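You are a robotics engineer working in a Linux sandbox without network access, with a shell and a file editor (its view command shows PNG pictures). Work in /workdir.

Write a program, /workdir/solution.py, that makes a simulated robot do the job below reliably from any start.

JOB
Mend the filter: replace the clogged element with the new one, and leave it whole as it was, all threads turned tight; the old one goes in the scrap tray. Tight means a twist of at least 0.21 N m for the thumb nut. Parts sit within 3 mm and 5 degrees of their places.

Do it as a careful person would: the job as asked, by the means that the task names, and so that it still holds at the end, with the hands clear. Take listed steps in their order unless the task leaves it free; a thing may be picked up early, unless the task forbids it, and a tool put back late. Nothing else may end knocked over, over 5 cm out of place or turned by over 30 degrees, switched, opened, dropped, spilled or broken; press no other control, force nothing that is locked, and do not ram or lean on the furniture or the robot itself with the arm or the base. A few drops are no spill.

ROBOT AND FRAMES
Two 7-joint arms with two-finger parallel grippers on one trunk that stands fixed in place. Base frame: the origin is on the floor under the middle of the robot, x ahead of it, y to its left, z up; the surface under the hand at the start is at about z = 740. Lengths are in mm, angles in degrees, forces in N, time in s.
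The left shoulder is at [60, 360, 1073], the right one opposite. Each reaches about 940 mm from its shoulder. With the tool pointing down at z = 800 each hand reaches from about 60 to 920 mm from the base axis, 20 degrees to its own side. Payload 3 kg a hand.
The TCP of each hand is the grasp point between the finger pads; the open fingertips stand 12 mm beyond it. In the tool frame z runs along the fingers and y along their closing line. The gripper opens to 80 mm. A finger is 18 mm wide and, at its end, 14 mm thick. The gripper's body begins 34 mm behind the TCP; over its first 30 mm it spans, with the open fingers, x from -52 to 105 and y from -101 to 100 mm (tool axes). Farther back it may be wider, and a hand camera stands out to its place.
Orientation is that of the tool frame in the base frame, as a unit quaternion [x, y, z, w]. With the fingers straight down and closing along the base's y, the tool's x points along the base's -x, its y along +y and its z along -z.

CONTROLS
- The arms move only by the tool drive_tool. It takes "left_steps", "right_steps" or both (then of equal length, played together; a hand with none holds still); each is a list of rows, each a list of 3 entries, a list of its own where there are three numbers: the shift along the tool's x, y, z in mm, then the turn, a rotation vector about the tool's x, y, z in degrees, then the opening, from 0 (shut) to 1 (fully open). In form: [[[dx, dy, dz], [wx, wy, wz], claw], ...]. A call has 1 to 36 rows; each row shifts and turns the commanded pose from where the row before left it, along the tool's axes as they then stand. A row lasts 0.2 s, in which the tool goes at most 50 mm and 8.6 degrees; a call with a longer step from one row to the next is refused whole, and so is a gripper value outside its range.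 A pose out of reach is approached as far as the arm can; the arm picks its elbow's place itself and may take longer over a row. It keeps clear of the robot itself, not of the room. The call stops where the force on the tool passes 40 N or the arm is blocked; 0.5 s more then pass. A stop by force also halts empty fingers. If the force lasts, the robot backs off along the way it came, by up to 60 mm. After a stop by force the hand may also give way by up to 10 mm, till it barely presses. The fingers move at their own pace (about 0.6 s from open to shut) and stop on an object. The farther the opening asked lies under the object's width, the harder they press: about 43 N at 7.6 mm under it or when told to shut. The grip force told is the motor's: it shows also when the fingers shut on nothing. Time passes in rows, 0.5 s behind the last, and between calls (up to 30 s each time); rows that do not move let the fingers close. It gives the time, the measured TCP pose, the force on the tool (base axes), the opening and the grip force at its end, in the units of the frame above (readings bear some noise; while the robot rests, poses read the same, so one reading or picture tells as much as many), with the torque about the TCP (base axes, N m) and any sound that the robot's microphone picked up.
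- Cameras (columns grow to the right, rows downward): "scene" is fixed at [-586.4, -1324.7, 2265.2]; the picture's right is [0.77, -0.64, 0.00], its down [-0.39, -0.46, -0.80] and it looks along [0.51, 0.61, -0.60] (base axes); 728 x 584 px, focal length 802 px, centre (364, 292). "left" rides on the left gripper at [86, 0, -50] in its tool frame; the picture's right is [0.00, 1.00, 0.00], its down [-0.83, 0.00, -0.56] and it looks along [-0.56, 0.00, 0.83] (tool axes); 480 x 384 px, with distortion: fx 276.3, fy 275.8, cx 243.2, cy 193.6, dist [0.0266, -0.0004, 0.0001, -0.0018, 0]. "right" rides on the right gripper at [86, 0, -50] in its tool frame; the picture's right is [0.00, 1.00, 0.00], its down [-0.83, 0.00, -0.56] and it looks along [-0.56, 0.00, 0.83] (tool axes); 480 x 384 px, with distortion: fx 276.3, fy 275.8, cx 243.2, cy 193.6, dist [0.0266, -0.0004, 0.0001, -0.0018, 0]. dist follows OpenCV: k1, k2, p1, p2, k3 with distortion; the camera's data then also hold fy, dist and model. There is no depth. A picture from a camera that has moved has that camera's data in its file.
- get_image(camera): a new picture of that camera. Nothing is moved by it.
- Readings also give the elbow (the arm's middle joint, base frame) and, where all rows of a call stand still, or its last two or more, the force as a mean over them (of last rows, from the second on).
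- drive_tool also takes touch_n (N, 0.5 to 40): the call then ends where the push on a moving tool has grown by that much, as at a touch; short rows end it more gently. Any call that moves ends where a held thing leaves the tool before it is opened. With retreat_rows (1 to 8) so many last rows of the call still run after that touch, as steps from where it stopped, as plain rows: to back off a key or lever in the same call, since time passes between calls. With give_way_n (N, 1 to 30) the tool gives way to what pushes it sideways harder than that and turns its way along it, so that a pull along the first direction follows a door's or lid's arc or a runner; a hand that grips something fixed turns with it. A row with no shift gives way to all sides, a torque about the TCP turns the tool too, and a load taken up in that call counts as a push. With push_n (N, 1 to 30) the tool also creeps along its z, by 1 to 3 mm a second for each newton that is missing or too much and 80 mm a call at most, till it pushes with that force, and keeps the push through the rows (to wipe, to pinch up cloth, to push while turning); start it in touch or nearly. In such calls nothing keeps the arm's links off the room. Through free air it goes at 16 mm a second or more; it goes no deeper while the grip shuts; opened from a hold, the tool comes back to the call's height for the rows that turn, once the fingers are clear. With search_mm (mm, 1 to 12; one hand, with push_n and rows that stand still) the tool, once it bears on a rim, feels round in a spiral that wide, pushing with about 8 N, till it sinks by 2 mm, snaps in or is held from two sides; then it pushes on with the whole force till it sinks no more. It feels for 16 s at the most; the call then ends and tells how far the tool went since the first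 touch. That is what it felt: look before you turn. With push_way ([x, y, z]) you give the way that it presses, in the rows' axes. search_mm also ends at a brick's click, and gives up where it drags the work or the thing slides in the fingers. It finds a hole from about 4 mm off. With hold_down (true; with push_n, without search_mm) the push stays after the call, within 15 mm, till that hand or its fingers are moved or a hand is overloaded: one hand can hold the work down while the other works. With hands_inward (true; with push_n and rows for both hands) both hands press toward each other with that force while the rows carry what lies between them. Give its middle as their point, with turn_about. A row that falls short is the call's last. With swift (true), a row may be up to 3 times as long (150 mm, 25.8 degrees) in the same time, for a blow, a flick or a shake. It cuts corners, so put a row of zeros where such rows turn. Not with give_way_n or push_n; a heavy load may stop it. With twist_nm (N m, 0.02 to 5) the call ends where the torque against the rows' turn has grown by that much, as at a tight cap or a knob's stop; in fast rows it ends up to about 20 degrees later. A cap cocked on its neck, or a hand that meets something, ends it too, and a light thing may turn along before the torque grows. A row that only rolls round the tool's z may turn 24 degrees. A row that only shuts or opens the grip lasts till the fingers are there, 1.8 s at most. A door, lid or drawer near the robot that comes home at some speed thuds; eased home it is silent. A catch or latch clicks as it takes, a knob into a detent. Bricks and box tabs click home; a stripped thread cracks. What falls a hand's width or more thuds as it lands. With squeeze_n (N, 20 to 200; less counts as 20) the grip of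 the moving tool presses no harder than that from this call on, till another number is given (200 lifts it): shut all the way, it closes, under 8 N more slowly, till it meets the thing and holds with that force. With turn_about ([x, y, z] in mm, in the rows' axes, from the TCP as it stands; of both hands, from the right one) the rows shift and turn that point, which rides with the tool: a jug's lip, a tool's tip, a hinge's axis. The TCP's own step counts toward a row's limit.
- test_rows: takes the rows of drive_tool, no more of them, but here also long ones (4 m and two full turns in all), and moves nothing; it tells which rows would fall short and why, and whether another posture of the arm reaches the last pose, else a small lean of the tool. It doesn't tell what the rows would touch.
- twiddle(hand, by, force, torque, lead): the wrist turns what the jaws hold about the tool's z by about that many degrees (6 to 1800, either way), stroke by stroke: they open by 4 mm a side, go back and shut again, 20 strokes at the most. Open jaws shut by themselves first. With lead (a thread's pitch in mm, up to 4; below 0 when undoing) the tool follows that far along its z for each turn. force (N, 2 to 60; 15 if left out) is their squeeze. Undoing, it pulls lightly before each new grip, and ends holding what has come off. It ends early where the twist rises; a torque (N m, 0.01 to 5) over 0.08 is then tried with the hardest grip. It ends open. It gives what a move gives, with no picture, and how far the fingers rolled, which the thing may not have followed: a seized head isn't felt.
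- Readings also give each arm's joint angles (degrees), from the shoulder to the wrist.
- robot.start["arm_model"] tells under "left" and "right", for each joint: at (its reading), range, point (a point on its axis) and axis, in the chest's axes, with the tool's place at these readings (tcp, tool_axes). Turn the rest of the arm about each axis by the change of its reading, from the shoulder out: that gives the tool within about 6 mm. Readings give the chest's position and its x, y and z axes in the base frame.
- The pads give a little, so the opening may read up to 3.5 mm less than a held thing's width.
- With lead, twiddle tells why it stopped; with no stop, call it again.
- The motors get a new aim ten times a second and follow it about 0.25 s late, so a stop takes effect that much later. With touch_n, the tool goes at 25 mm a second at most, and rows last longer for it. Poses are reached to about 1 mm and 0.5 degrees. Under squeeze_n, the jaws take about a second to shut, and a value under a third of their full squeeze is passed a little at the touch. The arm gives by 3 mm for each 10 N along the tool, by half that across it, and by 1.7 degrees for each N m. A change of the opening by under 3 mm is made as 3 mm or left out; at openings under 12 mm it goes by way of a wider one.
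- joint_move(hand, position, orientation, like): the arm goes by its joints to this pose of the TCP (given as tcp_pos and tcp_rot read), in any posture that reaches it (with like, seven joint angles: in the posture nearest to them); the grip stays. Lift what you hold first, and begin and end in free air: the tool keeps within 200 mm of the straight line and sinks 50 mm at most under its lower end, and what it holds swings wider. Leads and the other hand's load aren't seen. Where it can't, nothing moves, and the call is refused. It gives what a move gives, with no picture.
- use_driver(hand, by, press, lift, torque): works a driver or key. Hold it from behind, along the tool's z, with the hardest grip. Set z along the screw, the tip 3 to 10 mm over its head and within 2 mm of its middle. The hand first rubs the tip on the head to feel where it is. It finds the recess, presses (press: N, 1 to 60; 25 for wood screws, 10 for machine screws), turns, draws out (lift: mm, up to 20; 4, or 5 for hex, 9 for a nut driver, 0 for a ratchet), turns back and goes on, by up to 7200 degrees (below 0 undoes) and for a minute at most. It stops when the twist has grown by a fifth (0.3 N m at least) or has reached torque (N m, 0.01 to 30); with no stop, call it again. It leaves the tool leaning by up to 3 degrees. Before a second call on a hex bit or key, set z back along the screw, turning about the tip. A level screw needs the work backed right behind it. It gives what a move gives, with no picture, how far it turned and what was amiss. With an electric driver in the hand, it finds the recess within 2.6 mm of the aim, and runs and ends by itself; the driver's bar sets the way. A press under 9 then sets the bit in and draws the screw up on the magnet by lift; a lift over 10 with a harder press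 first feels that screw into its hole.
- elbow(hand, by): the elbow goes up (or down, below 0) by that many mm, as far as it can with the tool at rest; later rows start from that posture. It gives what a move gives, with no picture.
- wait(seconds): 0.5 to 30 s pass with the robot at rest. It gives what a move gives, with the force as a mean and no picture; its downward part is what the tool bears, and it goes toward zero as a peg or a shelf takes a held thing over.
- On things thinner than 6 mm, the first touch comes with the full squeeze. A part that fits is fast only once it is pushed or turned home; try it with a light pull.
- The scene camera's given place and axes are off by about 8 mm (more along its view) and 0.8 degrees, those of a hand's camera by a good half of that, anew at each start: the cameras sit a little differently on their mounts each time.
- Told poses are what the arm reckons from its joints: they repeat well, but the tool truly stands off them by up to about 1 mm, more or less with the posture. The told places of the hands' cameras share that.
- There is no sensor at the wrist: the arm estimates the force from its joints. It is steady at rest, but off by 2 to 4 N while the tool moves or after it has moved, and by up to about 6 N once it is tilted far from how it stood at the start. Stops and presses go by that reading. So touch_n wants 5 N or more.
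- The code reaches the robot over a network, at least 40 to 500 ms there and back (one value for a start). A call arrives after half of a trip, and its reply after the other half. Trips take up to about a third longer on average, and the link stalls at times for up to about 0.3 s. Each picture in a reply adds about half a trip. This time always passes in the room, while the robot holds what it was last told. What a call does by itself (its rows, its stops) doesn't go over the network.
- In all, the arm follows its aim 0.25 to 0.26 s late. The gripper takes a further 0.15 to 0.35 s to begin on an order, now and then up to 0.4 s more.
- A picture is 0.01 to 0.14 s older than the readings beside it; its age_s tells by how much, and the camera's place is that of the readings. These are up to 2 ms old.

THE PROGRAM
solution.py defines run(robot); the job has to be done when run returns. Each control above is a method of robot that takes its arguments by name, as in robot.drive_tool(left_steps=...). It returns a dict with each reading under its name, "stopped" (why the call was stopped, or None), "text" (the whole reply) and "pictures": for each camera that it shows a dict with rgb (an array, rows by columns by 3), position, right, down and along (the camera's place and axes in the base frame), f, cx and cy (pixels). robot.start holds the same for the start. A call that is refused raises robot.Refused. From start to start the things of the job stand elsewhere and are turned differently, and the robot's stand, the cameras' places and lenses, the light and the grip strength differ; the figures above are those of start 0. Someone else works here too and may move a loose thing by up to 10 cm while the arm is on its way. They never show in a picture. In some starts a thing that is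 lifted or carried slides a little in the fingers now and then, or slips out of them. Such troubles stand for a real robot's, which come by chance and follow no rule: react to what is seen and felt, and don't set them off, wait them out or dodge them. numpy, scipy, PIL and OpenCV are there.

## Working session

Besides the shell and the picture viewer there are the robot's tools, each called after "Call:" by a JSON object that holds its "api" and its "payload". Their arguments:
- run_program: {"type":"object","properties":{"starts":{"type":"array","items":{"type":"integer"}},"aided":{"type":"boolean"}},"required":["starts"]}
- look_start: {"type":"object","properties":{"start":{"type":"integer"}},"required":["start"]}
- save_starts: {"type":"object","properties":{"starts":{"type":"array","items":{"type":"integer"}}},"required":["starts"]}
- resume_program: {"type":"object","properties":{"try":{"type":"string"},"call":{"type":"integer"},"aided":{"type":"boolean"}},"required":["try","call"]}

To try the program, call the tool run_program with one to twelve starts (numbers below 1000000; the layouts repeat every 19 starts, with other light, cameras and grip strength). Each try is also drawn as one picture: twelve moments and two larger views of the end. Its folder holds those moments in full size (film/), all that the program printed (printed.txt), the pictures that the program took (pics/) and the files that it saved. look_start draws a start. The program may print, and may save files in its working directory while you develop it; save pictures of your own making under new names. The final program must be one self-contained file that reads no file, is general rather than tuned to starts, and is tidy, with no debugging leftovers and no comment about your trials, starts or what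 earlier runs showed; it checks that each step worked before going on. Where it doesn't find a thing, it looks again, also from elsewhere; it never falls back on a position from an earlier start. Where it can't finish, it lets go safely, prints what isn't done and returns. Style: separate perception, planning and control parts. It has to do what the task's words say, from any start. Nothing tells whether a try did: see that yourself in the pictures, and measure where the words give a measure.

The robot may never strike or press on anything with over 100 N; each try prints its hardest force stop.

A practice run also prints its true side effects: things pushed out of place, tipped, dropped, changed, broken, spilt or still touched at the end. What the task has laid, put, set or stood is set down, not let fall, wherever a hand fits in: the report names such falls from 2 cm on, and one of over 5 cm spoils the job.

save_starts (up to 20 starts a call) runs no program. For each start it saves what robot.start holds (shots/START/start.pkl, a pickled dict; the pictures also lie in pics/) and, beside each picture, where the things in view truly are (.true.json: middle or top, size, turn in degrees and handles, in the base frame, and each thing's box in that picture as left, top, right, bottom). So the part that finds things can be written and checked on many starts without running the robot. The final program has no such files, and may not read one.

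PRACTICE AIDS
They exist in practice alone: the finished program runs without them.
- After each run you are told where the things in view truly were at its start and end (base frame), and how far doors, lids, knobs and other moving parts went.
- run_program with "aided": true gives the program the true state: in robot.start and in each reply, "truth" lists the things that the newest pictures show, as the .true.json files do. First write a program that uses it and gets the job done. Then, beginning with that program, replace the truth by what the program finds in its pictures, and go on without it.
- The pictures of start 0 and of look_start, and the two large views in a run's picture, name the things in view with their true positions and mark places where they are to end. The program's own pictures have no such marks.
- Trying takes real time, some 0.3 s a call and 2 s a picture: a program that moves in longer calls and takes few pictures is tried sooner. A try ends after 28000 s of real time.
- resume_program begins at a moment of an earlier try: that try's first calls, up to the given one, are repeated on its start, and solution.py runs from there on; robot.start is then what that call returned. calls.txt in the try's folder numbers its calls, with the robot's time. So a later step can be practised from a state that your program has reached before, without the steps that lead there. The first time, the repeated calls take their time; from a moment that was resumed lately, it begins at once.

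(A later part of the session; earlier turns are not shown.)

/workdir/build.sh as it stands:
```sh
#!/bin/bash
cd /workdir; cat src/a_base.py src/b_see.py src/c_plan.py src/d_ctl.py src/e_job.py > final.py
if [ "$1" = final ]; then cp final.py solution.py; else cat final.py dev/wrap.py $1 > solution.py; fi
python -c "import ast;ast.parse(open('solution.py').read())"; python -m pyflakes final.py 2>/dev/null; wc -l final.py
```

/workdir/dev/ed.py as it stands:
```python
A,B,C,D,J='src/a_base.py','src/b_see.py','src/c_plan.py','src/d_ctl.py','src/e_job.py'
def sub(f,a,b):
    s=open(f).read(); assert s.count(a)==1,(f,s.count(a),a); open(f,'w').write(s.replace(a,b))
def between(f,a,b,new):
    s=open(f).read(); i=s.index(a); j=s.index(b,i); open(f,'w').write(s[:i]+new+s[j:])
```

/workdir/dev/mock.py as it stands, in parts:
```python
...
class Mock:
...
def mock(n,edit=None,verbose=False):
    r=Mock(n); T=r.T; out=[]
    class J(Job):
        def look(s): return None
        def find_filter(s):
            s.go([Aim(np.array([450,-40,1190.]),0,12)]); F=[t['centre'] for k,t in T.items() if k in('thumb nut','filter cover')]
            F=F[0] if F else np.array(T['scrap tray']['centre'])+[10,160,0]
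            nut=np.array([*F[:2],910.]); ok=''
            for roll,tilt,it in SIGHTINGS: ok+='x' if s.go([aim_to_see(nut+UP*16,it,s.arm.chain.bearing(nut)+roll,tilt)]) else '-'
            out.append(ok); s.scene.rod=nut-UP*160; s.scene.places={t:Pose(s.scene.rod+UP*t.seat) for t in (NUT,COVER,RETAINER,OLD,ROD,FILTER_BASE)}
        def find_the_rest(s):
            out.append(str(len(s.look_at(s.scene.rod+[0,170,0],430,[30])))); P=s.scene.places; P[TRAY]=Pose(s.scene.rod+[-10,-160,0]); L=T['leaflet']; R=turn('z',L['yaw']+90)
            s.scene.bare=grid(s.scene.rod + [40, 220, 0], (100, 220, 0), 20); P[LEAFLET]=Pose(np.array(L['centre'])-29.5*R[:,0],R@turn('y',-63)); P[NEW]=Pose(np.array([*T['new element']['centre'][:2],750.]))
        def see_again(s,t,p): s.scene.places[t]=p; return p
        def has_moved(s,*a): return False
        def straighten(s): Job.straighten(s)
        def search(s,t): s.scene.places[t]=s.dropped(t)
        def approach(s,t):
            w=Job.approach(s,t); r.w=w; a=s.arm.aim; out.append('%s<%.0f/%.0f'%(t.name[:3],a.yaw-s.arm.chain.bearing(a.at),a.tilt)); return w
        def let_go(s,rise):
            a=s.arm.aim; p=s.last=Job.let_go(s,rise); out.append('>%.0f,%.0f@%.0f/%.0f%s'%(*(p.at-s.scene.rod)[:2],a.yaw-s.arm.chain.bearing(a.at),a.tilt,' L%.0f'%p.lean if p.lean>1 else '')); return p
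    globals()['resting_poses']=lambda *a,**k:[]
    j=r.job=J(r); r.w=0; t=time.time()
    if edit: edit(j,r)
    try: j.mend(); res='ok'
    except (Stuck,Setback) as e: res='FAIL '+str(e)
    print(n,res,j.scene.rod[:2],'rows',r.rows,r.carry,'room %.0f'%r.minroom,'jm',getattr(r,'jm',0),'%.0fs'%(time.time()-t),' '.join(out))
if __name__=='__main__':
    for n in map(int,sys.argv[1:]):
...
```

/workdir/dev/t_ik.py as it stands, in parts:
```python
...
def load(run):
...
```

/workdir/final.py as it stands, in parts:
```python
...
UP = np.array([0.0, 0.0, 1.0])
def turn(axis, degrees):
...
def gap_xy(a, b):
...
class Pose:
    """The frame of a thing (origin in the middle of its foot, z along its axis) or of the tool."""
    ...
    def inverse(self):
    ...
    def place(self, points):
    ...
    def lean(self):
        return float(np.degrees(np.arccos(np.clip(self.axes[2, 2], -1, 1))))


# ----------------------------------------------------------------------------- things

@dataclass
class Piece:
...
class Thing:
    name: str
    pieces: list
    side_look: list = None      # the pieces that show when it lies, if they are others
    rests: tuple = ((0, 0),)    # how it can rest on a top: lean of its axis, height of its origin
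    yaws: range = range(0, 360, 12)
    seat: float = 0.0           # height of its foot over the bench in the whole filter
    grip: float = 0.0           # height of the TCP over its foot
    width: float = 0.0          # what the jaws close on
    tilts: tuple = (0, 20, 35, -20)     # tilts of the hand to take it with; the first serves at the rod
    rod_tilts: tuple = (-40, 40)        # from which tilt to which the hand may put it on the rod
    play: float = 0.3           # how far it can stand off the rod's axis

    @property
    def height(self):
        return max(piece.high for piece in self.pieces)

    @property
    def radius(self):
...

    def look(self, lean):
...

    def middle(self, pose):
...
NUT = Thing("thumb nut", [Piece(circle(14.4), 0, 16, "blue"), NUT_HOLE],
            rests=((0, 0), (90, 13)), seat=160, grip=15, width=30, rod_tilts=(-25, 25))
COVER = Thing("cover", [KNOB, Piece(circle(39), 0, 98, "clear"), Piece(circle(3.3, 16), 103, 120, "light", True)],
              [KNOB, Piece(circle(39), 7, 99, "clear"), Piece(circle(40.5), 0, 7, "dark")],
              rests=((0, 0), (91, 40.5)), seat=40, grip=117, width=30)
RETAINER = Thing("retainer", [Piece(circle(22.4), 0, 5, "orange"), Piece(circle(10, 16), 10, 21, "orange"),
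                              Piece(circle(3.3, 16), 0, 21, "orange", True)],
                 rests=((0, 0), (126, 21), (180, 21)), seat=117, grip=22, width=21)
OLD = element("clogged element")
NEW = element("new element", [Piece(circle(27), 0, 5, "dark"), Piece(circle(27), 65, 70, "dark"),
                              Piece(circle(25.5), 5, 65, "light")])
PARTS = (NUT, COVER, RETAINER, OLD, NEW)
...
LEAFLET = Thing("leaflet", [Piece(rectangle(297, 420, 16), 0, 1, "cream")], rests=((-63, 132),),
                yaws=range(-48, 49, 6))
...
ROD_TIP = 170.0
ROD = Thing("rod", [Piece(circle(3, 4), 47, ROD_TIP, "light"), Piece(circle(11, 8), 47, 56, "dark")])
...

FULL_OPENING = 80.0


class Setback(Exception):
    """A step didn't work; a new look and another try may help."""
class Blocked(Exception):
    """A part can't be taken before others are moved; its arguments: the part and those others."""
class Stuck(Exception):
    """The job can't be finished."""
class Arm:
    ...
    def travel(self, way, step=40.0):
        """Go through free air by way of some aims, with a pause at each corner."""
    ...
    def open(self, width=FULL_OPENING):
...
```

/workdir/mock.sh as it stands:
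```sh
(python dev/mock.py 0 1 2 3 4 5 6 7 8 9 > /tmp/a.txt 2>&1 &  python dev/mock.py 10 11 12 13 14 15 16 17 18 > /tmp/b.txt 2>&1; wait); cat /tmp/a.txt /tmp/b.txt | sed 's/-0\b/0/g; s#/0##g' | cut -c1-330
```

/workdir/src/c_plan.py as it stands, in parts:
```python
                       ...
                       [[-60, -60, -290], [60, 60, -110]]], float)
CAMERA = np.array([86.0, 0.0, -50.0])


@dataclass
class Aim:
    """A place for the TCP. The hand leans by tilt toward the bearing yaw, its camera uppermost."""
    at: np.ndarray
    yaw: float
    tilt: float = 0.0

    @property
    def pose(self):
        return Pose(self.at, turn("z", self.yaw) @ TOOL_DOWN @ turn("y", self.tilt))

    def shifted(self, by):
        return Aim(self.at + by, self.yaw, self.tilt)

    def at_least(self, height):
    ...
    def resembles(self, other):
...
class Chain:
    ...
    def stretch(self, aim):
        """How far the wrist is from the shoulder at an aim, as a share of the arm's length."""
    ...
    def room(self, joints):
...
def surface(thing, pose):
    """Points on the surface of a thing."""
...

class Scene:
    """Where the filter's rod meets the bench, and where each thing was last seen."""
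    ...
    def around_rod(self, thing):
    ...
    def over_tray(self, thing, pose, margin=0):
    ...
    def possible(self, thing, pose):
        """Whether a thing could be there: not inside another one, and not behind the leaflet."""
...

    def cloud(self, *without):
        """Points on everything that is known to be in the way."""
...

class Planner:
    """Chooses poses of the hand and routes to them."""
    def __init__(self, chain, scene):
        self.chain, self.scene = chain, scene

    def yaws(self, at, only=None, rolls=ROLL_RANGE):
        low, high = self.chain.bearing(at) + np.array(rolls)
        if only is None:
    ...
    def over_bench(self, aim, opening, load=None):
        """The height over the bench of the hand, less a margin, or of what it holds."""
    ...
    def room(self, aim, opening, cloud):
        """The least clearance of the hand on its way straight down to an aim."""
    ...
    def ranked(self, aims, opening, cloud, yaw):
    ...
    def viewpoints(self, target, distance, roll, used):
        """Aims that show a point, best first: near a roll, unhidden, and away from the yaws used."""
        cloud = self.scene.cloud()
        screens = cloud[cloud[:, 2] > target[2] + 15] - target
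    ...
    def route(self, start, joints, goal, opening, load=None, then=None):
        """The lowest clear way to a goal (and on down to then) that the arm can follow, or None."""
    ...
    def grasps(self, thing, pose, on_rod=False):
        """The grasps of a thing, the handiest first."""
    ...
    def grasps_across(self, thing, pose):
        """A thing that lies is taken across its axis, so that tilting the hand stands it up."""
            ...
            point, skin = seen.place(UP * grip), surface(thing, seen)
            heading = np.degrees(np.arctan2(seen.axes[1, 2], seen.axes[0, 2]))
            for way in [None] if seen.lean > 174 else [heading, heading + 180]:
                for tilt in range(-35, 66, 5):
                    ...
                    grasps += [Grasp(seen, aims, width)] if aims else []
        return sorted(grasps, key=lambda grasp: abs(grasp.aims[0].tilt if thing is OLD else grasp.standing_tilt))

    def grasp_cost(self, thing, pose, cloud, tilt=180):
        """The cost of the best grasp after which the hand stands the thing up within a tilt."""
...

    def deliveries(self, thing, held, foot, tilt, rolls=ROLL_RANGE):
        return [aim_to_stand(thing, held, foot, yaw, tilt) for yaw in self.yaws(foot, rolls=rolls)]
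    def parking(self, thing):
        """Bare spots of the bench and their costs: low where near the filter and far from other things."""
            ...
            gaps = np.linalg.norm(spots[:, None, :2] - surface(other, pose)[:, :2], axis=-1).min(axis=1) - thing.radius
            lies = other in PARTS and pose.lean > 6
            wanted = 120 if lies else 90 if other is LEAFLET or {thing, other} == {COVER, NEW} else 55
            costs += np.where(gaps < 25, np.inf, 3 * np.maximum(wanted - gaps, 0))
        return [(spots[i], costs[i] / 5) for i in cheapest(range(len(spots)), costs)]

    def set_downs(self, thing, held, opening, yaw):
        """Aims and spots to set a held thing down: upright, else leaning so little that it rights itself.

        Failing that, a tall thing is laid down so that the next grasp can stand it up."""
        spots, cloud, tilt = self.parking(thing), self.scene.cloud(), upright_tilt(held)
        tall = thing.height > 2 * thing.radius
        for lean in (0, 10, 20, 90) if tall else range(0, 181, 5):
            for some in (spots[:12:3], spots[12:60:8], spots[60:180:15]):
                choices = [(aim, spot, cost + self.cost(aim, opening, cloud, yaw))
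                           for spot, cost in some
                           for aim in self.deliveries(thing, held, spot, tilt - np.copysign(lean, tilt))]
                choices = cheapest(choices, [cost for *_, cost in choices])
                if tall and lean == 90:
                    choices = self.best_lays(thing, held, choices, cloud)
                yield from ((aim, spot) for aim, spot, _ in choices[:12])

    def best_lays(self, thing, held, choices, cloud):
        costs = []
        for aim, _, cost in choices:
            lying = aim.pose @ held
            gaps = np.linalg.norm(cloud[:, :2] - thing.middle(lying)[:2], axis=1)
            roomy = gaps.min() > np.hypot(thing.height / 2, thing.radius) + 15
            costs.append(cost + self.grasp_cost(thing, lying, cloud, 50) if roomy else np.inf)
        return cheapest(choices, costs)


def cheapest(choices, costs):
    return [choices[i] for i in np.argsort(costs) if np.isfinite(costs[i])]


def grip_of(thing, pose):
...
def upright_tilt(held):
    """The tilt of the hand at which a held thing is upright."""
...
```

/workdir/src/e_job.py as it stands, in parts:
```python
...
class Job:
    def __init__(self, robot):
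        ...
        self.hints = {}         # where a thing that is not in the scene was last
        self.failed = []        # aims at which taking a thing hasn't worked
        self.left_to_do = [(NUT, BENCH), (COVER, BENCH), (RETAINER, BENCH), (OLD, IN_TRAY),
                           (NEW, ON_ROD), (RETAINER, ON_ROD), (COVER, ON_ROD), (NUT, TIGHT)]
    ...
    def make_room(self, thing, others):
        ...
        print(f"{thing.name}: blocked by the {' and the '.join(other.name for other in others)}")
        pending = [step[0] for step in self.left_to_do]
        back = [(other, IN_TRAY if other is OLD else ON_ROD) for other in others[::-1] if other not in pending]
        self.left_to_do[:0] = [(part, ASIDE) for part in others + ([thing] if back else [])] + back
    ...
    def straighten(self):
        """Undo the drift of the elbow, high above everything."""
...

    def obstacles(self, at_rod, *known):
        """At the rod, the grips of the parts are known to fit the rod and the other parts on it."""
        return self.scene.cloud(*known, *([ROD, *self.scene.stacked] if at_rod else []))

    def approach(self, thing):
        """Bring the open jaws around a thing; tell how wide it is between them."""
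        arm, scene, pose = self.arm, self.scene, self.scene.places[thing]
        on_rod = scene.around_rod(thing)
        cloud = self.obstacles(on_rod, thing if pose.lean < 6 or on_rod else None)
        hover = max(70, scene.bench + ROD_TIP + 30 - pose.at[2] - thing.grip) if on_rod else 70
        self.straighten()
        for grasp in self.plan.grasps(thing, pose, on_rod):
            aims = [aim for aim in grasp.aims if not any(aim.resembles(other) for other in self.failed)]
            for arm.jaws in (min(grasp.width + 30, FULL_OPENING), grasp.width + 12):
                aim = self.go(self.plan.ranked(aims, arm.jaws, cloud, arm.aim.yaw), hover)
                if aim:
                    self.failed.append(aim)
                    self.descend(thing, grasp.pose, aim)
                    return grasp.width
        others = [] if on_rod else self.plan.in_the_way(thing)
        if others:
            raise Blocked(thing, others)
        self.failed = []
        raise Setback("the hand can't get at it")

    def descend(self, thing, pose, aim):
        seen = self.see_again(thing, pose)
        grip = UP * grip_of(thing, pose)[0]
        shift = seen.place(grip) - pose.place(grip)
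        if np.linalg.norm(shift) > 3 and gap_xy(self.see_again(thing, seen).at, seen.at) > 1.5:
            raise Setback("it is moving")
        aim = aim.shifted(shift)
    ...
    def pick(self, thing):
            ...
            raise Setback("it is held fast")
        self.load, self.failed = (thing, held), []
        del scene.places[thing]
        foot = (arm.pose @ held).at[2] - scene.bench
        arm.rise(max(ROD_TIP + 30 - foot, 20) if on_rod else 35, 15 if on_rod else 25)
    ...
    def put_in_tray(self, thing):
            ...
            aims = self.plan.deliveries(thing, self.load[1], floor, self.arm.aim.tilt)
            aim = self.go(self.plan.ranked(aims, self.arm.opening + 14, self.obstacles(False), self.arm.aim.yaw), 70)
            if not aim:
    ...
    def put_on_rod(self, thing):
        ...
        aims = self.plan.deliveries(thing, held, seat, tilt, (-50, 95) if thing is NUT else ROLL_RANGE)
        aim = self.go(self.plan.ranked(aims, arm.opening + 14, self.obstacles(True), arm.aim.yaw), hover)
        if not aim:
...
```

```bash
cd /workdir && cat > /tmp/e.py <<'E'
exec(open('dev/ed.py').read())
sub(C,'''            lies = other in PARTS and pose.lean > 6
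            wanted = 120 if lies else 90 if other is LEAFLET or {thing, other} == {COVER, NEW} else 55
''','''            taken_aslant = {thing, other} == {COVER, NEW} or other in PARTS and pose.lean > 6
            wanted = 130 if taken_aslant else 90 if other is LEAFLET or thing is NEW else 55
''')
E
python /tmp/e.py; ./build.sh; bash mock.sh | cut -c1-200
```

```text
1465 final.py
0 ok [410.   0.] rows 613 255 room 17 jm 1 4s xxxxxxxxx 1 thu<39 >-20,140@-17 cov<-3 >60,220@-31 ret<-3 >120,100@11 clo<25/45 >-10,-160@-45/45 new<-59/45 >0,0@-45/45 ret<11 >0,0@25 cov<-3 >0,0@25 thu<
1 ok [410.  50.] rows 671 264 room 11 jm 1 3s xxxxxxxxx 1 thu<39 >60,120@39 cov<53 >80,300@11 ret<53 >40,200@81 clo<95/45 >-10,-160@11/45 new<-17/45 >0,0@-3/45 ret<81 >0,0@95 cov<53 >0,0@95 thu<-73 >0
2 ok [560.  50.] rows 676 279 room 12 jm 2 3s xxxxxxxxx 1 thu<39 >-60,160@-3 cov<11 >-60,300@-17 ret<11 >60,380@-17 clo<25/45 >-10,-160@-73/45 new<-171/45 >0,0@-157/45 ret<-185 >0,0@-143 cov<-171 >0,0
3 ok [460.   0.] rows 656 265 room 15 jm 3 3s xxxxxxxxx 1 thu<39 >40,220@-115 cov<-87 >20,340@-129 ret<-87 >60,140@-157 clo<-143/45 >-10,-160@-129/45 new<-143/45 >0,0@-129/45 ret<-101 >0,0@-87 cov<-12
4 ok [460. 100.] rows 662 257 room 12 jm 3 3s xxxxxxxxx 1 thu<39 >-20,280@-59 cov<-31 >40,380@-73 ret<-31 >-60,120@-73 clo<-59/45 >-10,-160@-45/45 new<-115/45 >0,0@-87/45 ret<-73 >0,0@-59 cov<-101 >0,
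5 ok [ 460. -100.] rows 629 258 room 24 jm 1 4s xxxxxxxxx 1 thu<39 >-60,120@11 cov<11 >-20,220@-3 ret<11 >20,340@-73 clo<-45/45 >-10,-160@-101/45 new<-101/45 >0,0@-115/45 ret<-115 >0,0@-73 cov<-87 >0,
6 ok [610.   0.] rows 690 292 room 16 jm 2 3s xxxxxxxxx 1 thu<39 >-60,160@25 cov<39 >-60,320@11 ret<39 >100,240@25 clo<67/45 >-10,-160@-101/45 new<-171/45 >0,0@-157/45 ret<-171 >0,0@-143 cov<-171 >0,0
7 ok [410.   0.] rows 664 265 room 14 jm 2 4s xxxxxxxxx 1 thu<39 >60,200@-87 cov<-59 >60,320@-101 ret<-59 >100,100@-17 clo<-3/45 >-10,-160@-45/45 new<-157/45 >0,0@-143/45 ret<25 >0,0@39 cov<-3 >0,0@39
8 ok [710.   0.] rows 662 262 room 34 jm 1 3s xxxxxxxxx 1 thu<39 >-60,160@11 cov<11 >-60,320@-17 ret<11 >40,240@-73 clo<-101/45 >-10,-160@-143/45 new<-115/45 >0,0@-101/45 ret<-73 >0,0@-45 cov<-73 >0,0
9 ok [460. -50.] rows 647 260 room 16 jm 1 3s xxxxxxxxx 1 thu<39 >-40,260@-45 cov<-31 >0,380@-73 ret<-31 >40,240@-101 clo<-73/45 >-10,-160@-87/45 new<-129/45 >0,0@-115/45 ret<-101 >0,0@-73 cov<-115 >0
10 ok [460.   0.] rows 635 258 room 20 jm 1 3s xxxxxxxxx 1 thu<39 >40,140@-45 cov<-31 >80,240@-59 ret<-31 >100,60@-101 clo<-87/45 >-10,-160@-73/45 new<-87/45 >0,0@-73/45 ret<-101 >0,0@-87 cov<-115 >0,
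11 ok [410.  50.] rows 663 267 room 11 jm 3 4s xxxxxxxxx 1 thu<39 >80,200@11 cov<39 >60,320@-3 ret<39 >40,440@-73 clo<-17/45 >-10,-160@-17/45 new<39/45 >0,0@53/45 ret<-73 >0,0@-17 cov<-59 >0,0@-17 thu
12 ok [760.  50.] rows 659 265 room 13 jm 1 3s -x-x-xxxx 1 thu<39 >-60,180@-17 cov<-3 >-60,300@-31 ret<-17 >-20,400@-115 clo<-115/45 >-10,-160@-143/45 new<-171/45 >0,0@-157/45 ret<-115 >0,0@-87 cov<-1
13 ok [760.  50.] rows 680 283 room 23 jm 2 3s -x-x-xxxx 1 thu<39 >-60,220@39 cov<53 >-20,320@25 ret<53 >0,160@-115 clo<-115/45 >-10,-160@-143/45 new<-157/45 >0,0@-143/45 ret<-157 >0,0@-143 cov<-171 >
14 ok [410.   0.] rows 663 270 room 13 jm 2 4s xxxxxxxxx 1 thu<39 >40,180@-87 cov<-59 >20,300@-87 ret<-45 >120,400@-101 clo<-45/45 >-10,-160@-45/45 new<-157/45 >0,0@-143/45 ret<-171 >0,0@-115 cov<-143
15 ok [410. -50.] rows 639 259 room 21 jm 1 4s xxxxxxxxx 1 thu<39 >60,120@-45 cov<-31 >100,340@-73 ret<-31 >100,60@-87 clo<-73/45 >-10,-160@-73/45 new<-87/45 >0,0@-73/45 ret<-87 >0,0@-73 cov<-115 >0,0
16 ok [410.   0.] rows 654 263 room 11 jm 3 4s xxxxxxxxx 1 thu<39 >20,160@-31 cov<-17 >0,260@-45 ret<-17 >40,380@-87 clo<-45/45 >-10,-160@-45/45 new<-73/45 >0,0@-73/45 ret<-115 >0,0@-59 cov<-87 >0,0@-
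17 ok [510. -50.] rows 679 275 room 25 jm 2 3s xxxxxxxxx 1 thu<39 >-60,200@-31 cov<-17 >0,320@-45 ret<-17 >140,340@-31 clo<-45/45 >-10,-160@-87/45 new<-157/45 >0,0@-143/45 ret<-171 >0,0@-129 cov<-157 
18 ok [410. -50.] rows 643 265 room 17 jm 1 4s xxxxxxxxx 1 thu<39 >80,180@11 cov<25 >80,300@-17 ret<11 >60,120@-129 clo<-115/45 >-10,-160@-101/45 new<-129/45 >0,0@-115/45 ret<-115 >0,0@-101 cov<-129 >
```

```bash
cd /workdir && cat > dev/mock2.py <<'E'
import sys; ARG=sys.argv[1:]
exec(open('dev/mock.py').read().split("if __name__")[0])
import builtins
def settle(t,p,scene):
    m=t.middle(p); z=scene.bench+(4 if scene.over_tray(t,p) else 0); tip={NUT:58,RETAINER:68,COVER:30}.get(t,35)
    if p.lean<tip or (t in(NUT,OLD,NEW) and p.lean>180-tip): return Pose(np.array([m[0],m[1],z]))
    lean,h=t.rests[1] if p.lean<170 else t.rests[-1]
    R=turn('z',np.degrees(np.arctan2(p.axes[1,2],p.axes[0,2])))@turn('y',lean); a=m-R[:,2]*t.height/2
    return Pose(np.array([a[0],a[1],z+h]),R)
def case(seed,only=None):
    rng=np.random.default_rng(seed); n=seed%19
    steps=[0,1,2,3,4,5,6,7]; k=int(rng.choice(only or steps)); info=[]
    def edit(j,r):
        bring=j.bring; st={'done':False}
        j.dropped=lambda t:settle(t,j.last,j.scene)
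        def b(t,goal):
            if not st['done'] and len(j.left_to_do)==8-k:
                st['done']=True; sc=j.scene; sc.places.pop(t); cl=sc.cloud()
                while 1:
                    lean,h=t.rests[rng.integers(len(t.rests))] if rng.random()<.4 else t.rests[1]
                    R=turn('z',rng.uniform(0,360))@turn('y',lean); a=rng.uniform(0,2*np.pi); d=rng.uniform(55,190)
                    m=sc.rod+d*np.array([np.cos(a),np.sin(a),0]); p=Pose(m-R[:,2]*t.height/2*[1,1,0]+UP*h,R)
                    if sc.over_tray(t,p): p.at[2]+=4
                    own=p.inverse().place(cl); dist=np.maximum(np.hypot(own[:,0],own[:,1])-t.radius,np.abs(own[:,2]-t.height/2)-t.height/2)
                    if dist.min()>1 and sc.possible(t,p) and m[0]>sc.rod[0]-130 and m[1]>sc.rod[1]-230: break
                sc.places[t]=p; info.append((k,t.name,(m-sc.rod)[:2].round().tolist(),lean,round(np.degrees(np.arctan2(R[1,2],R[0,2])))))
                LOG.append('||')
            return bring(t,goal)
        j.bring=b
        lg=j.let_go
        def let_go(rise):
            p=lg(rise); return p
        j.let_go=let_go
    LOG.clear(); mock(n,edit); s=' '.join(LOG); res=LOG[-1]
    toks=res.split(); cnt=res.count('>')
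    builtins.print(seed,'OK' if ' ok ' in res else 'FAIL',*info,'carries',cnt,toks[toks.index('jm')+2],'|',[x for x in LOG[:-1] if x!='||'][:3], '' if ' ok ' in res and cnt<11 else re.sub(r'.*?(FAIL[^[]*)?\[.*? [x-]{9} ',r'\1',res)[:int(ARG[2]) if len(ARG)>2 else 60],flush=True)
import re
LOG=[]
def print(*a): LOG.append(' '.join(map(str,a)))
for seed in range(int(ARG[0]),int(ARG[1])): case(seed)
E
(python dev/mock2.py 0 40 > /tmp/a.txt 2>&1 & python dev/mock2.py 40 80 > /tmp/b.txt 2>&1; wait); cat /tmp/a.txt /tmp/b.txt | cut -c1-250 | grep -v "carries \(8\|9\|7\) .*\[\]"; cat /tmp/a.txt /tmp/b.txt | wc -l
```

```text
1 OK (3, 'clogged element', [92.0, -31.0], 90, 52) carries 8 11s | ["clogged element: the hand can't get at it"] 
2 OK (6, 'cover', [-123.0, -62.0], 91, -90) carries 11 7s | ['cover: blocked by the clogged element'] 1 thu<39/0 >-60,160@-3/0 cov<11/-0 >-60,300@-17/0 ret<11/-0 
4 FAIL (5, 'retainer', [79.0, 154.0], 180, -71) carries 29 41s | [] FAIL the retainer couldn't be put on the filter 1 thu<39/0 >
5 FAIL (5, 'retainer', [11.0, 113.0], 126, -125) carries 30 37s | ['retainer: blocked by the cover'] FAIL the retainer couldn't be put on the filter 1 thu<39/-0 
7 FAIL (7, 'thumb nut', [15.0, 94.0], 90, -81) carries 31 43s | [] FAIL the thumb nut couldn't be put on the filter 1 thu<39/-0
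8 FAIL (5, 'retainer', [-5.0, 135.0], 180, 152) carries 29 30s | [] FAIL the retainer couldn't be put on the filter 1 thu<39/0 >
12 OK (4, 'new element', [10.0, 175.0], 90, -14) carries 10 6s | [] 
13 FAIL (7, 'thumb nut', [26.0, -61.0], 90, 103) carries 7 5s | ["thumb nut: the hand can't get at it", "thumb nut: the hand can't get at it", "thumb nut: the hand can't get at it"] FAIL the nut didn't get tight 1 thu<39/-0 >-60,220@39/0 cov<
14 OK (1, 'cover', [131.0, 55.0], 91, -91) carries 7 6s | ["cover: the hand can't get at it"] 
15 FAIL (7, 'thumb nut', [127.0, 37.0], 90, 124) carries 7 7s | ["thumb nut: the hand can't get at it", "thumb nut: the hand can't get at it", "thumb nut: the hand can't get at it"] FAIL the nut didn't get tight 1 thu<39/0 >60,120@-45/0 cov<-
17 FAIL (5, 'retainer', [-125.0, -57.0], 126, 13) carries 29 39s | [] FAIL the retainer couldn't be put on the filter 1 thu<39/0 >
18 FAIL (7, 'thumb nut', [161.0, 92.0], 90, 101) carries 7 6s | ["thumb nut: the hand can't get at it", "thumb nut: the hand can't get at it", "thumb nut: the hand can't get at it"] FAIL the nut didn't get tight 1 thu<39/0 >80,180@11/0 cov<25
19 FAIL (4, 'new element', [90.0, 36.0], 90, 99) carries 22 66s | ['new element: blocked by the cover', 'new element: blocked by the cover', 'new element: blocked by the cover'] FAIL the parts keep getting in each other's way 1 thu<39/0 >
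20 OK (7, 'thumb nut', [-109.0, -16.0], 90, 44) carries 12 14s | ['thumb nut: blocked by the cover', "thumb nut: the hand can't get at it", 'thumb nut: blocked by the cover'] 1 thu<39/0 >60,120@39/0 cov<53/0 >80,300@11/0 ret<53/0 >40,2
21 OK (2, 'retainer', [119.0, 74.0], 126, -104) carries 8 8s | ["retainer: the hand can't get at it", 'retainer: blocked by the cover'] 
22 OK (6, 'cover', [-124.0, -54.0], 91, -73) carries 11 7s | ['cover: blocked by the clogged element'] 1 thu<39/0 >40,220@-115/0 cov<-87/-0 >20,340@-129/0 ret<-87/
Traceback (most recent call last):
  File "/workdir/dev/mock2.py", line 40, in <module>
    for seed in range(int(ARG[0]),int(ARG[1])): case(seed)
                                                ~~~~^^^^^^
  File "/workdir/dev/mock2.py", line 34, in case
    LOG.clear(); mock(n,edit); s=' '.join(LOG); res=LOG[-1]
                 ~~~~^^^^^^^^
  File "<string>", line 67, in mock
  File "<string>", line 1032, in mend
  File "/workdir/dev/mock2.py", line 28, in b
    return bring(t,goal)
  File "<string>", line 1241, in bring
  File "<string>", line 59, in search
  File "/workdir/dev/mock2.py", line 15, in <lambda>
    j.dropped=lambda t:settle(t,j.last,j.scene)
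                                ^^^^^^
AttributeError: 'J' object has no attribute 'last'
40 OK (4, 'new element', [-72.0, 116.0], 90, 171) carries 10 8s | [] 
41 FAIL (5, 'retainer', [-81.0, -60.0], 180, -176) carries 29 34s | [] FAIL the retainer couldn't be put on the filter 1 thu<39/0 >
Traceback (most recent call last):
  File "/workdir/dev/mock2.py", line 40, in <module>
    for seed in range(int(ARG[0]),int(ARG[1])): case(seed)
                                                ~~~~^^^^^^
  File "/workdir/dev/mock2.py", line 34, in case
    LOG.clear(); mock(n,edit); s=' '.join(LOG); res=LOG[-1]
                 ~~~~^^^^^^^^
  File "<string>", line 67, in mock
  File "<string>", line 1032, in mend
  File "/workdir/dev/mock2.py", line 28, in b
    return bring(t,goal)
  File "<string>", line 1241, in bring
  File "<string>", line 59, in search
  File "/workdir/dev/mock2.py", line 15, in <lambda>
    j.dropped=lambda t:settle(t,j.last,j.scene)
                                ^^^^^^
AttributeError: 'J' object has no attribute 'last'
59
```

```bash
cd /workdir && python - <<'E'
s=open('dev/mock2.py').read()
s=s.replace("j.dropped=lambda t:settle(t,j.last,j.scene)","""true={}
        j.dropped=lambda t:true[t]
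        bo=j.back_off
        def back(t):
            if t in j.scene.places: true[t]=j.scene.places[t]
            bo(t)
        j.back_off=back""")
s=s.replace("p=lg(rise); return p","t=j.load[0]; p=lg(rise); true[t]=settle(t,p,j.scene); return p")
s=s.replace("""re.sub(r'.*?(FAIL[^[]*)?\\[.*? [x-]{9} ',r'\\1',res)[:int(ARG[2]) if len(ARG)>2 else 60]""","""(res[:60] if 'FAIL' in res else '')+' '+res.split('@@')[-1][:int(ARG[2]) if len(ARG)>2 else 0]""")
s=s.replace("LOG.append('||')","j.out.append('@@')")
open('dev/mock2.py','w').write(s)
s=open('dev/mock.py').read()
s=s.replace("j=r.job=J(r);","j=r.job=J(r); j.out=out;")
open('dev/mock.py','w').write(s)
E
(for i in 4 7 19; do python dev/mock2.py $i $((i+1)) 400; done > /tmp/a.txt 2>&1 & for i in 5 13 15 ; do python dev/mock2.py $i $((i+1)) 400; done > /tmp/b.txt 2>&1; wait); cat /tmp/a.txt /tmp/b.txt
```

```text
4 FAIL (5, 'retainer', [79.0, 154.0], 180, -71) carries 29 41s | [] 4 FAIL the retainer couldn't be put on the filter [460. 100.  ret<-143/35 >-35,128@-102/-25 L120 ret<-102/0 >-27,148@-32/-26 L100 ret<-31/20 >-25,149@-46/-26 L80 ret<-46/20 >-25,149@-46/-26 L80 ret<-46/20 >-25,149@-46/-26 L80 ret<-46/20 >-25,149@-46/-26 L80 ret<-46/20 >-25,149@-46/-26 L80 ret<-46/20 >-25,149@-46/-26 L80 ret<-46/20 >-25,149@-46/-26 L80 ret<-46/20 >-25,149@-46/-26 L80 ret<-46/20 >-25,149@-46/-26 L80 ret<-46/20 >-25,149@-46/-26 L80 ret<-46/20 
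7 FAIL (7, 'thumb nut', [15.0, 94.0], 90, -81) carries 31 41s | [] 7 FAIL the thumb nut couldn't be put on the filter [410.   0  thu<-45/-10 >58,128@-45/-20 L80 thu<-45/0 >58,127@-45/-20 L70 thu<-45/0 >58,127@-45/-20 L70 thu<-45/0 >58,127@-45/-20 L70 thu<-45/0 >58,127@-45/-20 L70 thu<-45/0 >58,127@-45/-20 L70 thu<-45/0 >58,127@-45/-20 L70 thu<-45/0 >58,127@-45/-20 L70 thu<-45/0 >58,127@-45/-20 L70 thu<-45/0 >58,127@-45/-20 L70 thu<-45/0 >58,127@-45/-20 L70 thu<-45/0 >58,127@-45/-20 L70 thu<-45/0 >58,127@-45/-20 L70 thu<-45
19 FAIL (4, 'new element', [90.0, 36.0], 90, 99) carries 22 75s | ['new element: blocked by the cover', 'new element: blocked by the cover', 'new element: blocked by the cover'] 0 FAIL the parts keep getting in each other's way [410.   0.  cov<-73/-0 >40,240@-73/0 cov<-73/0 >40,240@-73/0 cov<-73/-0 >40,240@-73/0 cov<-73/-0 >40,240@-73/0 cov<-73/-0 >40,240@-73/0 cov<-73/-0 >40,240@-73/0 cov<-73/-0 >40,240@-73/0 cov<-73/-0 >40,240@-73/0 cov<-73/-0 >40,240@-73/0 cov<-73/-0 >40,240@-73/0 cov<-73/-0 >40,240@-73/0 cov<-73/-0 >40,240@-73/0 cov<-73/-0 >40,240@-73/0 cov<-73/-0 >40,240@-73/0 cov<-73/-0 >40,240@-73/0 cov<-73/-0 >40,240@-73/0 
5 FAIL (5, 'retainer', [11.0, 113.0], 126, -125) carries 30 39s | ['retainer: blocked by the cover'] 5 FAIL the retainer couldn't be put on the filter [ 460. -10  cov<-129/-0 >-40,300@-129/0 ret<-86/5 >4,150@-74/-26 L95 ret<-74/20 >4,150@-74/-26 L80 ret<-74/20 >4,150@-74/-26 L80 ret<-74/20 >4,150@-74/-26 L80 ret<-74/20 >4,150@-74/-26 L80 ret<-74/20 >4,150@-74/-26 L80 ret<-74/20 >4,150@-74/-26 L80 ret<-74/20 >4,150@-74/-26 L80 ret<-74/20 >4,150@-74/-26 L80 ret<-74/20 >4,150@-74/-26 L80 ret<-74/20 >4,150@-74/-26 L80 ret<-74/20 >4,150@-74/-26 L80 ret<-74/20 >
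13 FAIL (7, 'thumb nut', [26.0, -61.0], 90, 103) carries 7 9s | ["thumb nut: the hand can't get at it", "thumb nut: the hand can't get at it", "thumb nut: the hand can't get at it"] 13 FAIL the thumb nut couldn't be put on the filter [760.  5 
15 FAIL (7, 'thumb nut', [127.0, 37.0], 90, 124) carries 7 34s | ["thumb nut: the hand can't get at it", "thumb nut: the hand can't get at it", "thumb nut: the hand can't get at it"] 15 FAIL the thumb nut couldn't be put on the filter [410. -5 
```

```bash
cd /workdir && cat > /tmp/v.py <<'E'
import sys; sys.argv=['x','0','0']
exec(open('dev/mock2.py').read())
_a=Job.approach; N=[0]
def a(s,t):
    p=s.scene.places[t]
    if p.lean>6:
        N[0]+=1
        if N[0]==int(NN):
          builtins.print(t.name,p.at-s.scene.rod,p.lean,s.arm.joints)
          cloud=s.obstacles(False)
          for g in s.plan.grasps(t,p)[:22]:
            for aim in g.aims: builtins.print('st %.0f yaw %.0f t %.0f z %.0f'%(g.standing_tilt,aim.yaw,aim.tilt,aim.at[2]-750),'%.2f'%s.arm.chain.stretch(aim),'ob %.0f'%s.plan.over_bench(aim,g.width+12),[(o.name[:6],round(r)) for o,q in s.scene.places.items() if (r:=s.plan.room(aim,g.width+12,surface(o,q)))<10 and r>-99], s.plan.route(s.arm.aim,s.arm.joints,aim.shifted(UP*70),65,None,aim) is not None)
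          raise Stuck('x')
    return _a(s,t)
Job.approach=a
NN=4; case(4); N[0]=0; NN=3; case(7)
E
python /tmp/v.py
```

```text
retainer [-24. 148.  21.] 126.0 [-72.  23.  82. 165.  23.  -4. -79.]
st -61 yaw -63 t 65 z 20 0.71 ob -18 [] False
st -66 yaw -63 t 60 z 20 0.69 ob -14 [] False
st -71 yaw -63 t 55 z 20 0.67 ob -9 [] False
st -76 yaw -63 t 50 z 20 0.65 ob -3 [] False
st -81 yaw -63 t 45 z 20 0.63 ob 2 [('rod', -22), ('filter', -13), ('new el', -43), ('retain', 5)] False
st -86 yaw -63 t 40 z 20 0.60 ob 4 [('rod', -22), ('filter', -8), ('new el', -36), ('retain', 5)] False
st -91 yaw -63 t 35 z 20 0.58 ob 4 [('rod', -22), ('filter', -3), ('new el', -27), ('retain', 6)] True
st -96 yaw -63 t 30 z 20 0.56 ob 4 [('rod', -21), ('filter', 1), ('new el', -17), ('retain', 5)] True
st -101 yaw -63 t 25 z 20 0.54 ob 4 [('rod', -5), ('filter', 5), ('new el', -5), ('retain', 6)] True
st -106 yaw -63 t 20 z 20 0.52 ob 4 [('filter', 9), ('new el', 7), ('retain', 6)] True
st -111 yaw -63 t 15 z 20 0.50 ob 5 [('retain', 6)] True
st -116 yaw -63 t 10 z 20 0.48 ob 5 [('retain', 7)] True
st -121 yaw -63 t 5 z 20 0.46 ob 6 [('retain', 8)] True
st -126 yaw -63 t 0 z 20 0.45 ob 7 [('retain', 8)] True
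st -131 yaw -63 t -5 z 20 0.43 ob 6 [('retain', 9)] True
st -136 yaw -63 t -10 z 20 0.42 ob 5 [] True
st -141 yaw -63 t -15 z 20 0.41 ob 5 [] True
st -146 yaw -63 t -20 z 20 0.40 ob 4 [('thumb ', 9)] True
st -151 yaw -63 t -25 z 20 0.40 ob 0 [('thumb ', 8)] True
st -156 yaw -63 t -30 z 20 0.39 ob -10 [] True
st -161 yaw -63 t -35 z 20 0.39 ob -19 [] True
4 FAIL (5, 'retainer', [79.0, 154.0], 180, -71) carries 8 10s | [] 4 FAIL x [460. 100.] rows 552 203 room 9 jm 5 10s xxxxxxxxx  
thumb nut [ 58. 128.  13.] 89.99999999999999 [ -0.  14.  32. 147.  44.   9. -88.]
st -25 yaw -75 t 65 z 15 0.82 ob -23 [] False
st -30 yaw -75 t 60 z 16 0.80 ob -17 [] False
st -35 yaw -75 t 55 z 16 0.78 ob -12 [] True
st -40 yaw -75 t 50 z 17 0.76 ob -6 [] True
st -45 yaw -75 t 45 z 17 0.74 ob -1 [] True
st -50 yaw -75 t 40 z 17 0.71 ob 1 [('rod', -14), ('filter', -27), ('new el', -30), ('retain', -20), ('cover', -37)] True
st -55 yaw -75 t 35 z 17 0.69 ob 1 [('rod', -11), ('filter', -23), ('new el', -26), ('retain', -21), ('cover', -34)] True
st -60 yaw -75 t 30 z 17 0.67 ob 1 [('rod', -7), ('filter', -19), ('new el', -23), ('retain', -20), ('cover', -30)] True
st -65 yaw -75 t 25 z 17 0.65 ob 1 [('rod', -2), ('filter', -15), ('new el', -19), ('retain', -14), ('cover', -28)] True
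st -70 yaw -75 t 20 z 16 0.63 ob 1 [('rod', 6), ('filter', -12), ('new el', -15), ('retain', -9), ('cover', -23)] True
st -75 yaw -75 t 15 z 16 0.61 ob 1 [('filter', -8), ('new el', -9), ('retain', -6), ('cover', -20)] True
st -80 yaw -75 t 10 z 15 0.59 ob 1 [('filter', -5), ('new el', -1), ('retain', 3), ('cover', -13)] True
st -85 yaw -75 t 5 z 15 0.57 ob 1 [('filter', -1), ('new el', 7), ('cover', -5)] True
st -90 yaw -75 t 0 z 14 0.56 ob 1 [('filter', 4), ('cover', 4)] True
st -95 yaw -75 t -5 z 15 0.54 ob 1 [('cover', 7)] True
st -100 yaw -75 t -10 z 15 0.53 ob 1 [] True
st -105 yaw -75 t -15 z 16 0.52 ob 1 [] True
st -110 yaw -75 t -20 z 16 0.51 ob 1 [] True
st -115 yaw -75 t -25 z 17 0.50 ob -3 [] True
st -120 yaw -75 t -30 z 17 0.50 ob -12 [] True
st -125 yaw -75 t -35 z 17 0.49 ob -22 [] True
7 FAIL (7, 'thumb nut', [15.0, 94.0], 90, -81) carries 9 9s | [] 7 FAIL x [410.   0.] rows 625 256 room 14 jm 2 9s xxxxxxxxx  
```

```bash
cd /workdir && cat > /tmp/e.py <<'E'
exec(open('dev/ed.py').read())
sub(A,'''    play: float = 0.3 ''','''    rights: int = 20            # the lean from which it rights itself
    play: float = 0.3 ''')
sub(A,'grip=15, width=30, rod_tilts=(-25, 25))','grip=15, width=30, rod_tilts=(-25, 25), rights=45)')
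sub(A,'seat=117, grip=22, width=21)','seat=117, grip=22, width=21, rights=60)')
sub(A,'''[2, 2], -1, 1))))
''','''[2, 2], -1, 1))))

    @property
    def heading(self):
        return float(np.degrees(np.arctan2(self.axes[1, 2], self.axes[0, 2])))
''')
between(C,'@dataclass\nclass Grasp:','class Planner:','''@dataclass
class Grasp:
    """Ways to take a thing at a pose that differ only in the hand's yaw."""
    pose: Pose
    aims: list
    width: float

    @property
    def awkwardness(self):
        """How far the hand's tilt, with the thing upright, is from the middle of its range."""
        return abs(upright_tilt(self.aims[0].pose.inverse() @ self.pose) - 10)


''')
sub(C,'''        self.chain, self.scene = chain, scene
''','''        self.chain, self.scene = chain, scene
        self.failed = []        # aims at which taking a thing hasn't worked
        self.blocked = None     # the thing for which room is being made
''')
sub(C,'''            heading = np.degrees(np.arctan2(seen.axes[1, 2], seen.axes[0, 2]))
            for way in [None] if seen.lean > 174 else [heading, heading + 180]:''','''            for way in [None] if seen.lean > 174 else [seen.heading, seen.heading + 180]:''')
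sub(C,'abs(grasp.aims[0].tilt if thing is OLD else grasp.standing_tilt))','abs(grasp.aims[0].tilt) if thing is OLD else grasp.awkwardness)')
between(C,'    def grasp_cost(','    def deliveries(','''    def obstacles(self, at_rod, *known):
        """At the rod, the grips of the parts are known to fit the rod and the other parts on it."""
        return self.scene.cloud(*known, *([ROD, *self.scene.stacked] if at_rod else []))

    def approach(self, thing, start, joints):
        """The handiest grasp that can be reached: itself, its aim, the opening and the way there."""
        scene, pose = self.scene, self.scene.places[thing]
        on_rod = scene.around_rod(thing)
        cloud = self.obstacles(on_rod, thing if pose.lean < 6 or on_rod else None)
        hover = max(70, scene.bench + ROD_TIP + 30 - pose.at[2] - thing.grip) if on_rod else 70
        for grasp in self.grasps(thing, pose, on_rod):
            aims = [aim for aim in grasp.aims if not any(aim.resembles(other) for other in self.failed)]
            for opening in (min(grasp.width + 30, FULL_OPENING), grasp.width + 12):
                for aim in self.ranked(aims, opening, cloud, start.yaw):
                    way = self.route(start, joints, aim.shifted(UP * hover), opening, then=aim)
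                    if way:
                        return grasp, aim, opening, way
        return None

    def in_the_way(self, thing, start, joints):
        """The fewest other parts that have to be moved before the hand gets at a thing."""
        scene = self.scene
        loose, stacked = ([other for other in parts if other is not thing] for parts in (scene.loose, scene.stacked))
        loose.sort(key=lambda other: gap_xy(scene.places[other].at, scene.places[thing].at))
        tops = [stacked[:count + 1] for count in range(len(stacked))]
        for others in [[other] for other in loose] + [loose] + tops + [loose + stacked]:
            if Planner(self.chain, scene.without(others)).approach(thing, start, joints):
                return others
        return []

''')
sub(C,'''            wanted = 130 if taken_aslant''','''            wanted = 260 if other is self.blocked else 130 if taken_aslant''')
sub(C,'''            taken_aslant = {thing, other} == {COVER, NEW} or other in PARTS and pose.lean > 6
''','')
sub(C,'''            wanted = 260 if other is self.blocked else 130 if taken_aslant else 90 if other is LEAFLET or thing is NEW else 55
''','''            wanted = max(55, 90 * (other is LEAFLET or thing is NEW), 130 * ({thing, other} == {COVER, NEW}),
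                         260 * (other is self.blocked))
''')
between(C,'    def set_downs(','def cheapest(','''    def set_downs(self, thing, held, opening, yaw):
        """Aims and spots to set a held thing down: upright, else leaning so little that it rights itself.

        Failing that, it is laid on its side so that the next grasp can stand it up."""
        spots, cloud, tilt = self.parking(thing), self.scene.cloud(), upright_tilt(held)
        for lean in [*range(0, thing.rights + 1, 5), *range(thing.rests[1][0], 190, 15)]:
            for some in (spots[:12:3], spots[12:60:8], spots[60:180:15]):
                choices = [(aim, spot, cost + self.cost(aim, opening, cloud, yaw)) for spot, cost in some
                           for aim in self.deliveries(thing, held, spot, tilt - np.copysign(lean, tilt))]
                choices = cheapest(choices, [cost for *_, cost in choices])
                if lean > thing.rights:
                    choices = cheapest(choices, [cost + self.regrasp_cost(thing, aim.pose @ held, cloud)
                                                 for aim, _, cost in choices])
                yield from ((aim, spot) for aim, spot, _ in choices[:12])

    def regrasp_cost(self, thing, pose, cloud):
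        """The cost of taking a thing up again that is let go at a pose and comes to lie on its side."""
        lean, height = thing.rests[1]
        middle, axes = thing.middle(pose), turn("z", pose.heading) @ turn("y", lean)
        if np.linalg.norm(cloud[:, :2] - middle[:2], axis=1).min() < np.hypot(thing.height / 2, thing.radius) + 15:
            return np.inf
        foot = middle - axes[:, 2] * thing.height / 2
        lying = Pose(np.array([foot[0], foot[1], self.scene.bench + height]), axes)
        cloud = np.vstack([cloud, surface(thing, lying)])
        costs = (self.cost(aim, grasp.width + 12, cloud, aim.yaw) + 3 * grasp.awkwardness
                 for grasp in self.grasps_across(thing, lying) for aim in grasp.aims)
        return next(filter(np.isfinite, costs), np.inf)


''')
sub(C,'''    def cloud(self, *without):''','''    def without(self, things):
        return Scene(self.rod, {thing: pose for thing, pose in self.places.items() if thing not in things})

    def cloud(self, *without):''')
between(C,'class Scene:','    @property\n    def bench','''@dataclass
class Scene:
    """Where the filter's rod meets the bench, and where each thing was last seen."""
    rod: np.ndarray = None
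    places: dict = field(default_factory=dict)
    bare: np.ndarray = None     # spots of the bench that are clear of all else

''')
sub(D,'FULL_OPENING = 80.0\n\n\n','')
sub(C,'CAMERA = np','FULL_OPENING = 80.0\nCAMERA = np')
between(J,'    def obstacles(','    def descend(','''    def approach(self, thing):
        """Bring the open jaws around a thing; tell how wide it is between them."""
        arm, plan = self.arm, self.plan
        self.straighten()
        found = plan.approach(thing, arm.aim, arm.joints)
        if not found:
            others = [] if self.scene.around_rod(thing) else plan.in_the_way(thing, arm.aim, arm.joints)
            plan.failed = []
            raise Blocked(thing, others) if others else Setback("the hand can't get at it")
        grasp, aim, arm.jaws, way = found
        arm.travel(way)
        plan.failed.append(aim)
        self.descend(thing, grasp.pose, aim)
        return grasp.width

''')
sub(J,'''        self.failed = []        # aims at which taking a thing hasn't worked
''','')
sub(J,'self.load, self.failed = (thing, held), []','self.load, self.plan.failed = (thing, held), []')
sub(J,'''        pending = [step[0] for step in self.left_to_do]
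''','''        self.plan.blocked, pending = thing, [step[0] for step in self.left_to_do]
''')
sub(J,'''        del scene.places[thing]
''','''        if thing is self.plan.blocked:
            self.plan.blocked = None
        del scene.places[thing]
''')
s=open(J).read().replace('self.obstacles(False)','self.scene.cloud()').replace('self.obstacles(True)','self.plan.obstacles(True)'); open(J,'w').write(s)
E
python /tmp/e.py; ./build.sh; (python dev/mock2.py 0 40 > /tmp/a.txt 2>&1 & python dev/mock2.py 40 80 > /tmp/b.txt 2>&1; wait); cat /tmp/a.txt /tmp/b.txt | cut -c1-200 | grep -v "carries \(8\|9\|7\) .*\[\]"; cat /tmp/a.txt /tmp/b.txt | wc -l
```

```text
1480 final.py
Still running in the background as job /tmp/bash_jobs.1000/23228b7a2cfc (pid 4279).
```

```bash
cd /workdir && cat /tmp/a.txt /tmp/b.txt | cut -c1-200 | grep -v "carries \(8\|9\|7\) .*\[\]"; cat /tmp/a.txt /tmp/b.txt | wc -l
```

```text
1 FAIL (3, 'clogged element', [92.0, -31.0], 90, 52) carries 3 261s | ["clogged element: the hand can't get at it", "clogged element: the hand can't get at it", "clogged element: the hand can't get at
2 OK (6, 'cover', [-123.0, -62.0], 91, -90) carries 11 6s | ['cover: blocked by the clogged element']  
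4 OK (5, 'retainer', [79.0, 154.0], 180, -71) carries 14 25s | ['retainer: blocked by the new element']  
5 OK (5, 'retainer', [11.0, 113.0], 126, -125) carries 11 10s | ['retainer: blocked by the cover']  
7 OK (7, 'thumb nut', [15.0, 94.0], 90, -81) carries 10 11s | [] 
8 OK (5, 'retainer', [-5.0, 135.0], 180, 152) carries 10 6s | [] 
13 FAIL (7, 'thumb nut', [26.0, -61.0], 90, 103) carries 7 10s | ["thumb nut: the hand can't get at it", "thumb nut: the hand can't get at it", "thumb nut: the hand can't get at it"] 13 FAIL the thumb
14 FAIL (1, 'cover', [131.0, 55.0], 91, -91) carries 1 86s | ["cover: the hand can't get at it", "cover: the hand can't get at it", "cover: the hand can't get at it"] 14 FAIL the cover couldn't be put
15 FAIL (7, 'thumb nut', [127.0, 37.0], 90, 124) carries 7 47s | ["thumb nut: the hand can't get at it", "thumb nut: the hand can't get at it", "thumb nut: the hand can't get at it"] 15 FAIL the thumb
17 OK (5, 'retainer', [-125.0, -57.0], 126, 13) carries 10 8s | [] 
18 FAIL (7, 'thumb nut', [161.0, 92.0], 90, 101) carries 7 28s | ["thumb nut: the hand can't get at it", "thumb nut: the hand can't get at it", "thumb nut: the hand can't get at it"] 18 FAIL the thumb
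19 OK (4, 'new element', [90.0, 36.0], 90, 99) carries 10 8s | ['new element: blocked by the cover'] 
40 OK (4, 'new element', [-72.0, 116.0], 90, 171) carries 10 7s | [] 
41 OK (5, 'retainer', [-81.0, -60.0], 180, -176) carries 10 10s | [] 
42 FAIL (0, 'thumb nut', [127.0, -63.0], 90, 133) carries 0 48s | ["thumb nut: the hand can't get at it", "thumb nut: the hand can't get at it", "thumb nut: the hand can't get at it"] 4 FAIL the thumb
45 FAIL (7, 'thumb nut', [-91.0, -62.0], 90, -73) carries 7 45s | ["thumb nut: the hand can't get at it", "thumb nut: the hand can't get at it", "thumb nut: the hand can't get at it"] 7 FAIL the thumb
47 OK (0, 'thumb nut', [78.0, -97.0], 90, 72) carries 9 9s | ['thumb nut: blocked by the cover'] 
51 FAIL (3, 'clogged element', [89.0, 128.0], 90, -75) carries 3 33s | ["clogged element: the hand can't get at it", "clogged element: the hand can't get at it", "clogged element: the hand can't get a
52 OK (7, 'thumb nut', [129.0, 5.0], 90, -173) carries 16 15s | ['thumb nut: blocked by the cover and the retainer and the new element']  
54 FAIL (2, 'retainer', [109.0, 69.0], 0, 0) carries 4 284s | ["retainer: the hand can't get at it", "retainer: the hand can't get at it", "retainer: the hand can't get at it"] 16 FAIL the retainer co
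55 FAIL (7, 'thumb nut', [15.0, 121.0], 90, 79) carries 7 42s | ["thumb nut: the hand can't get at it", "thumb nut: the hand can't get at it", "thumb nut: the hand can't get at it"] 17 FAIL the thumb 
36
```

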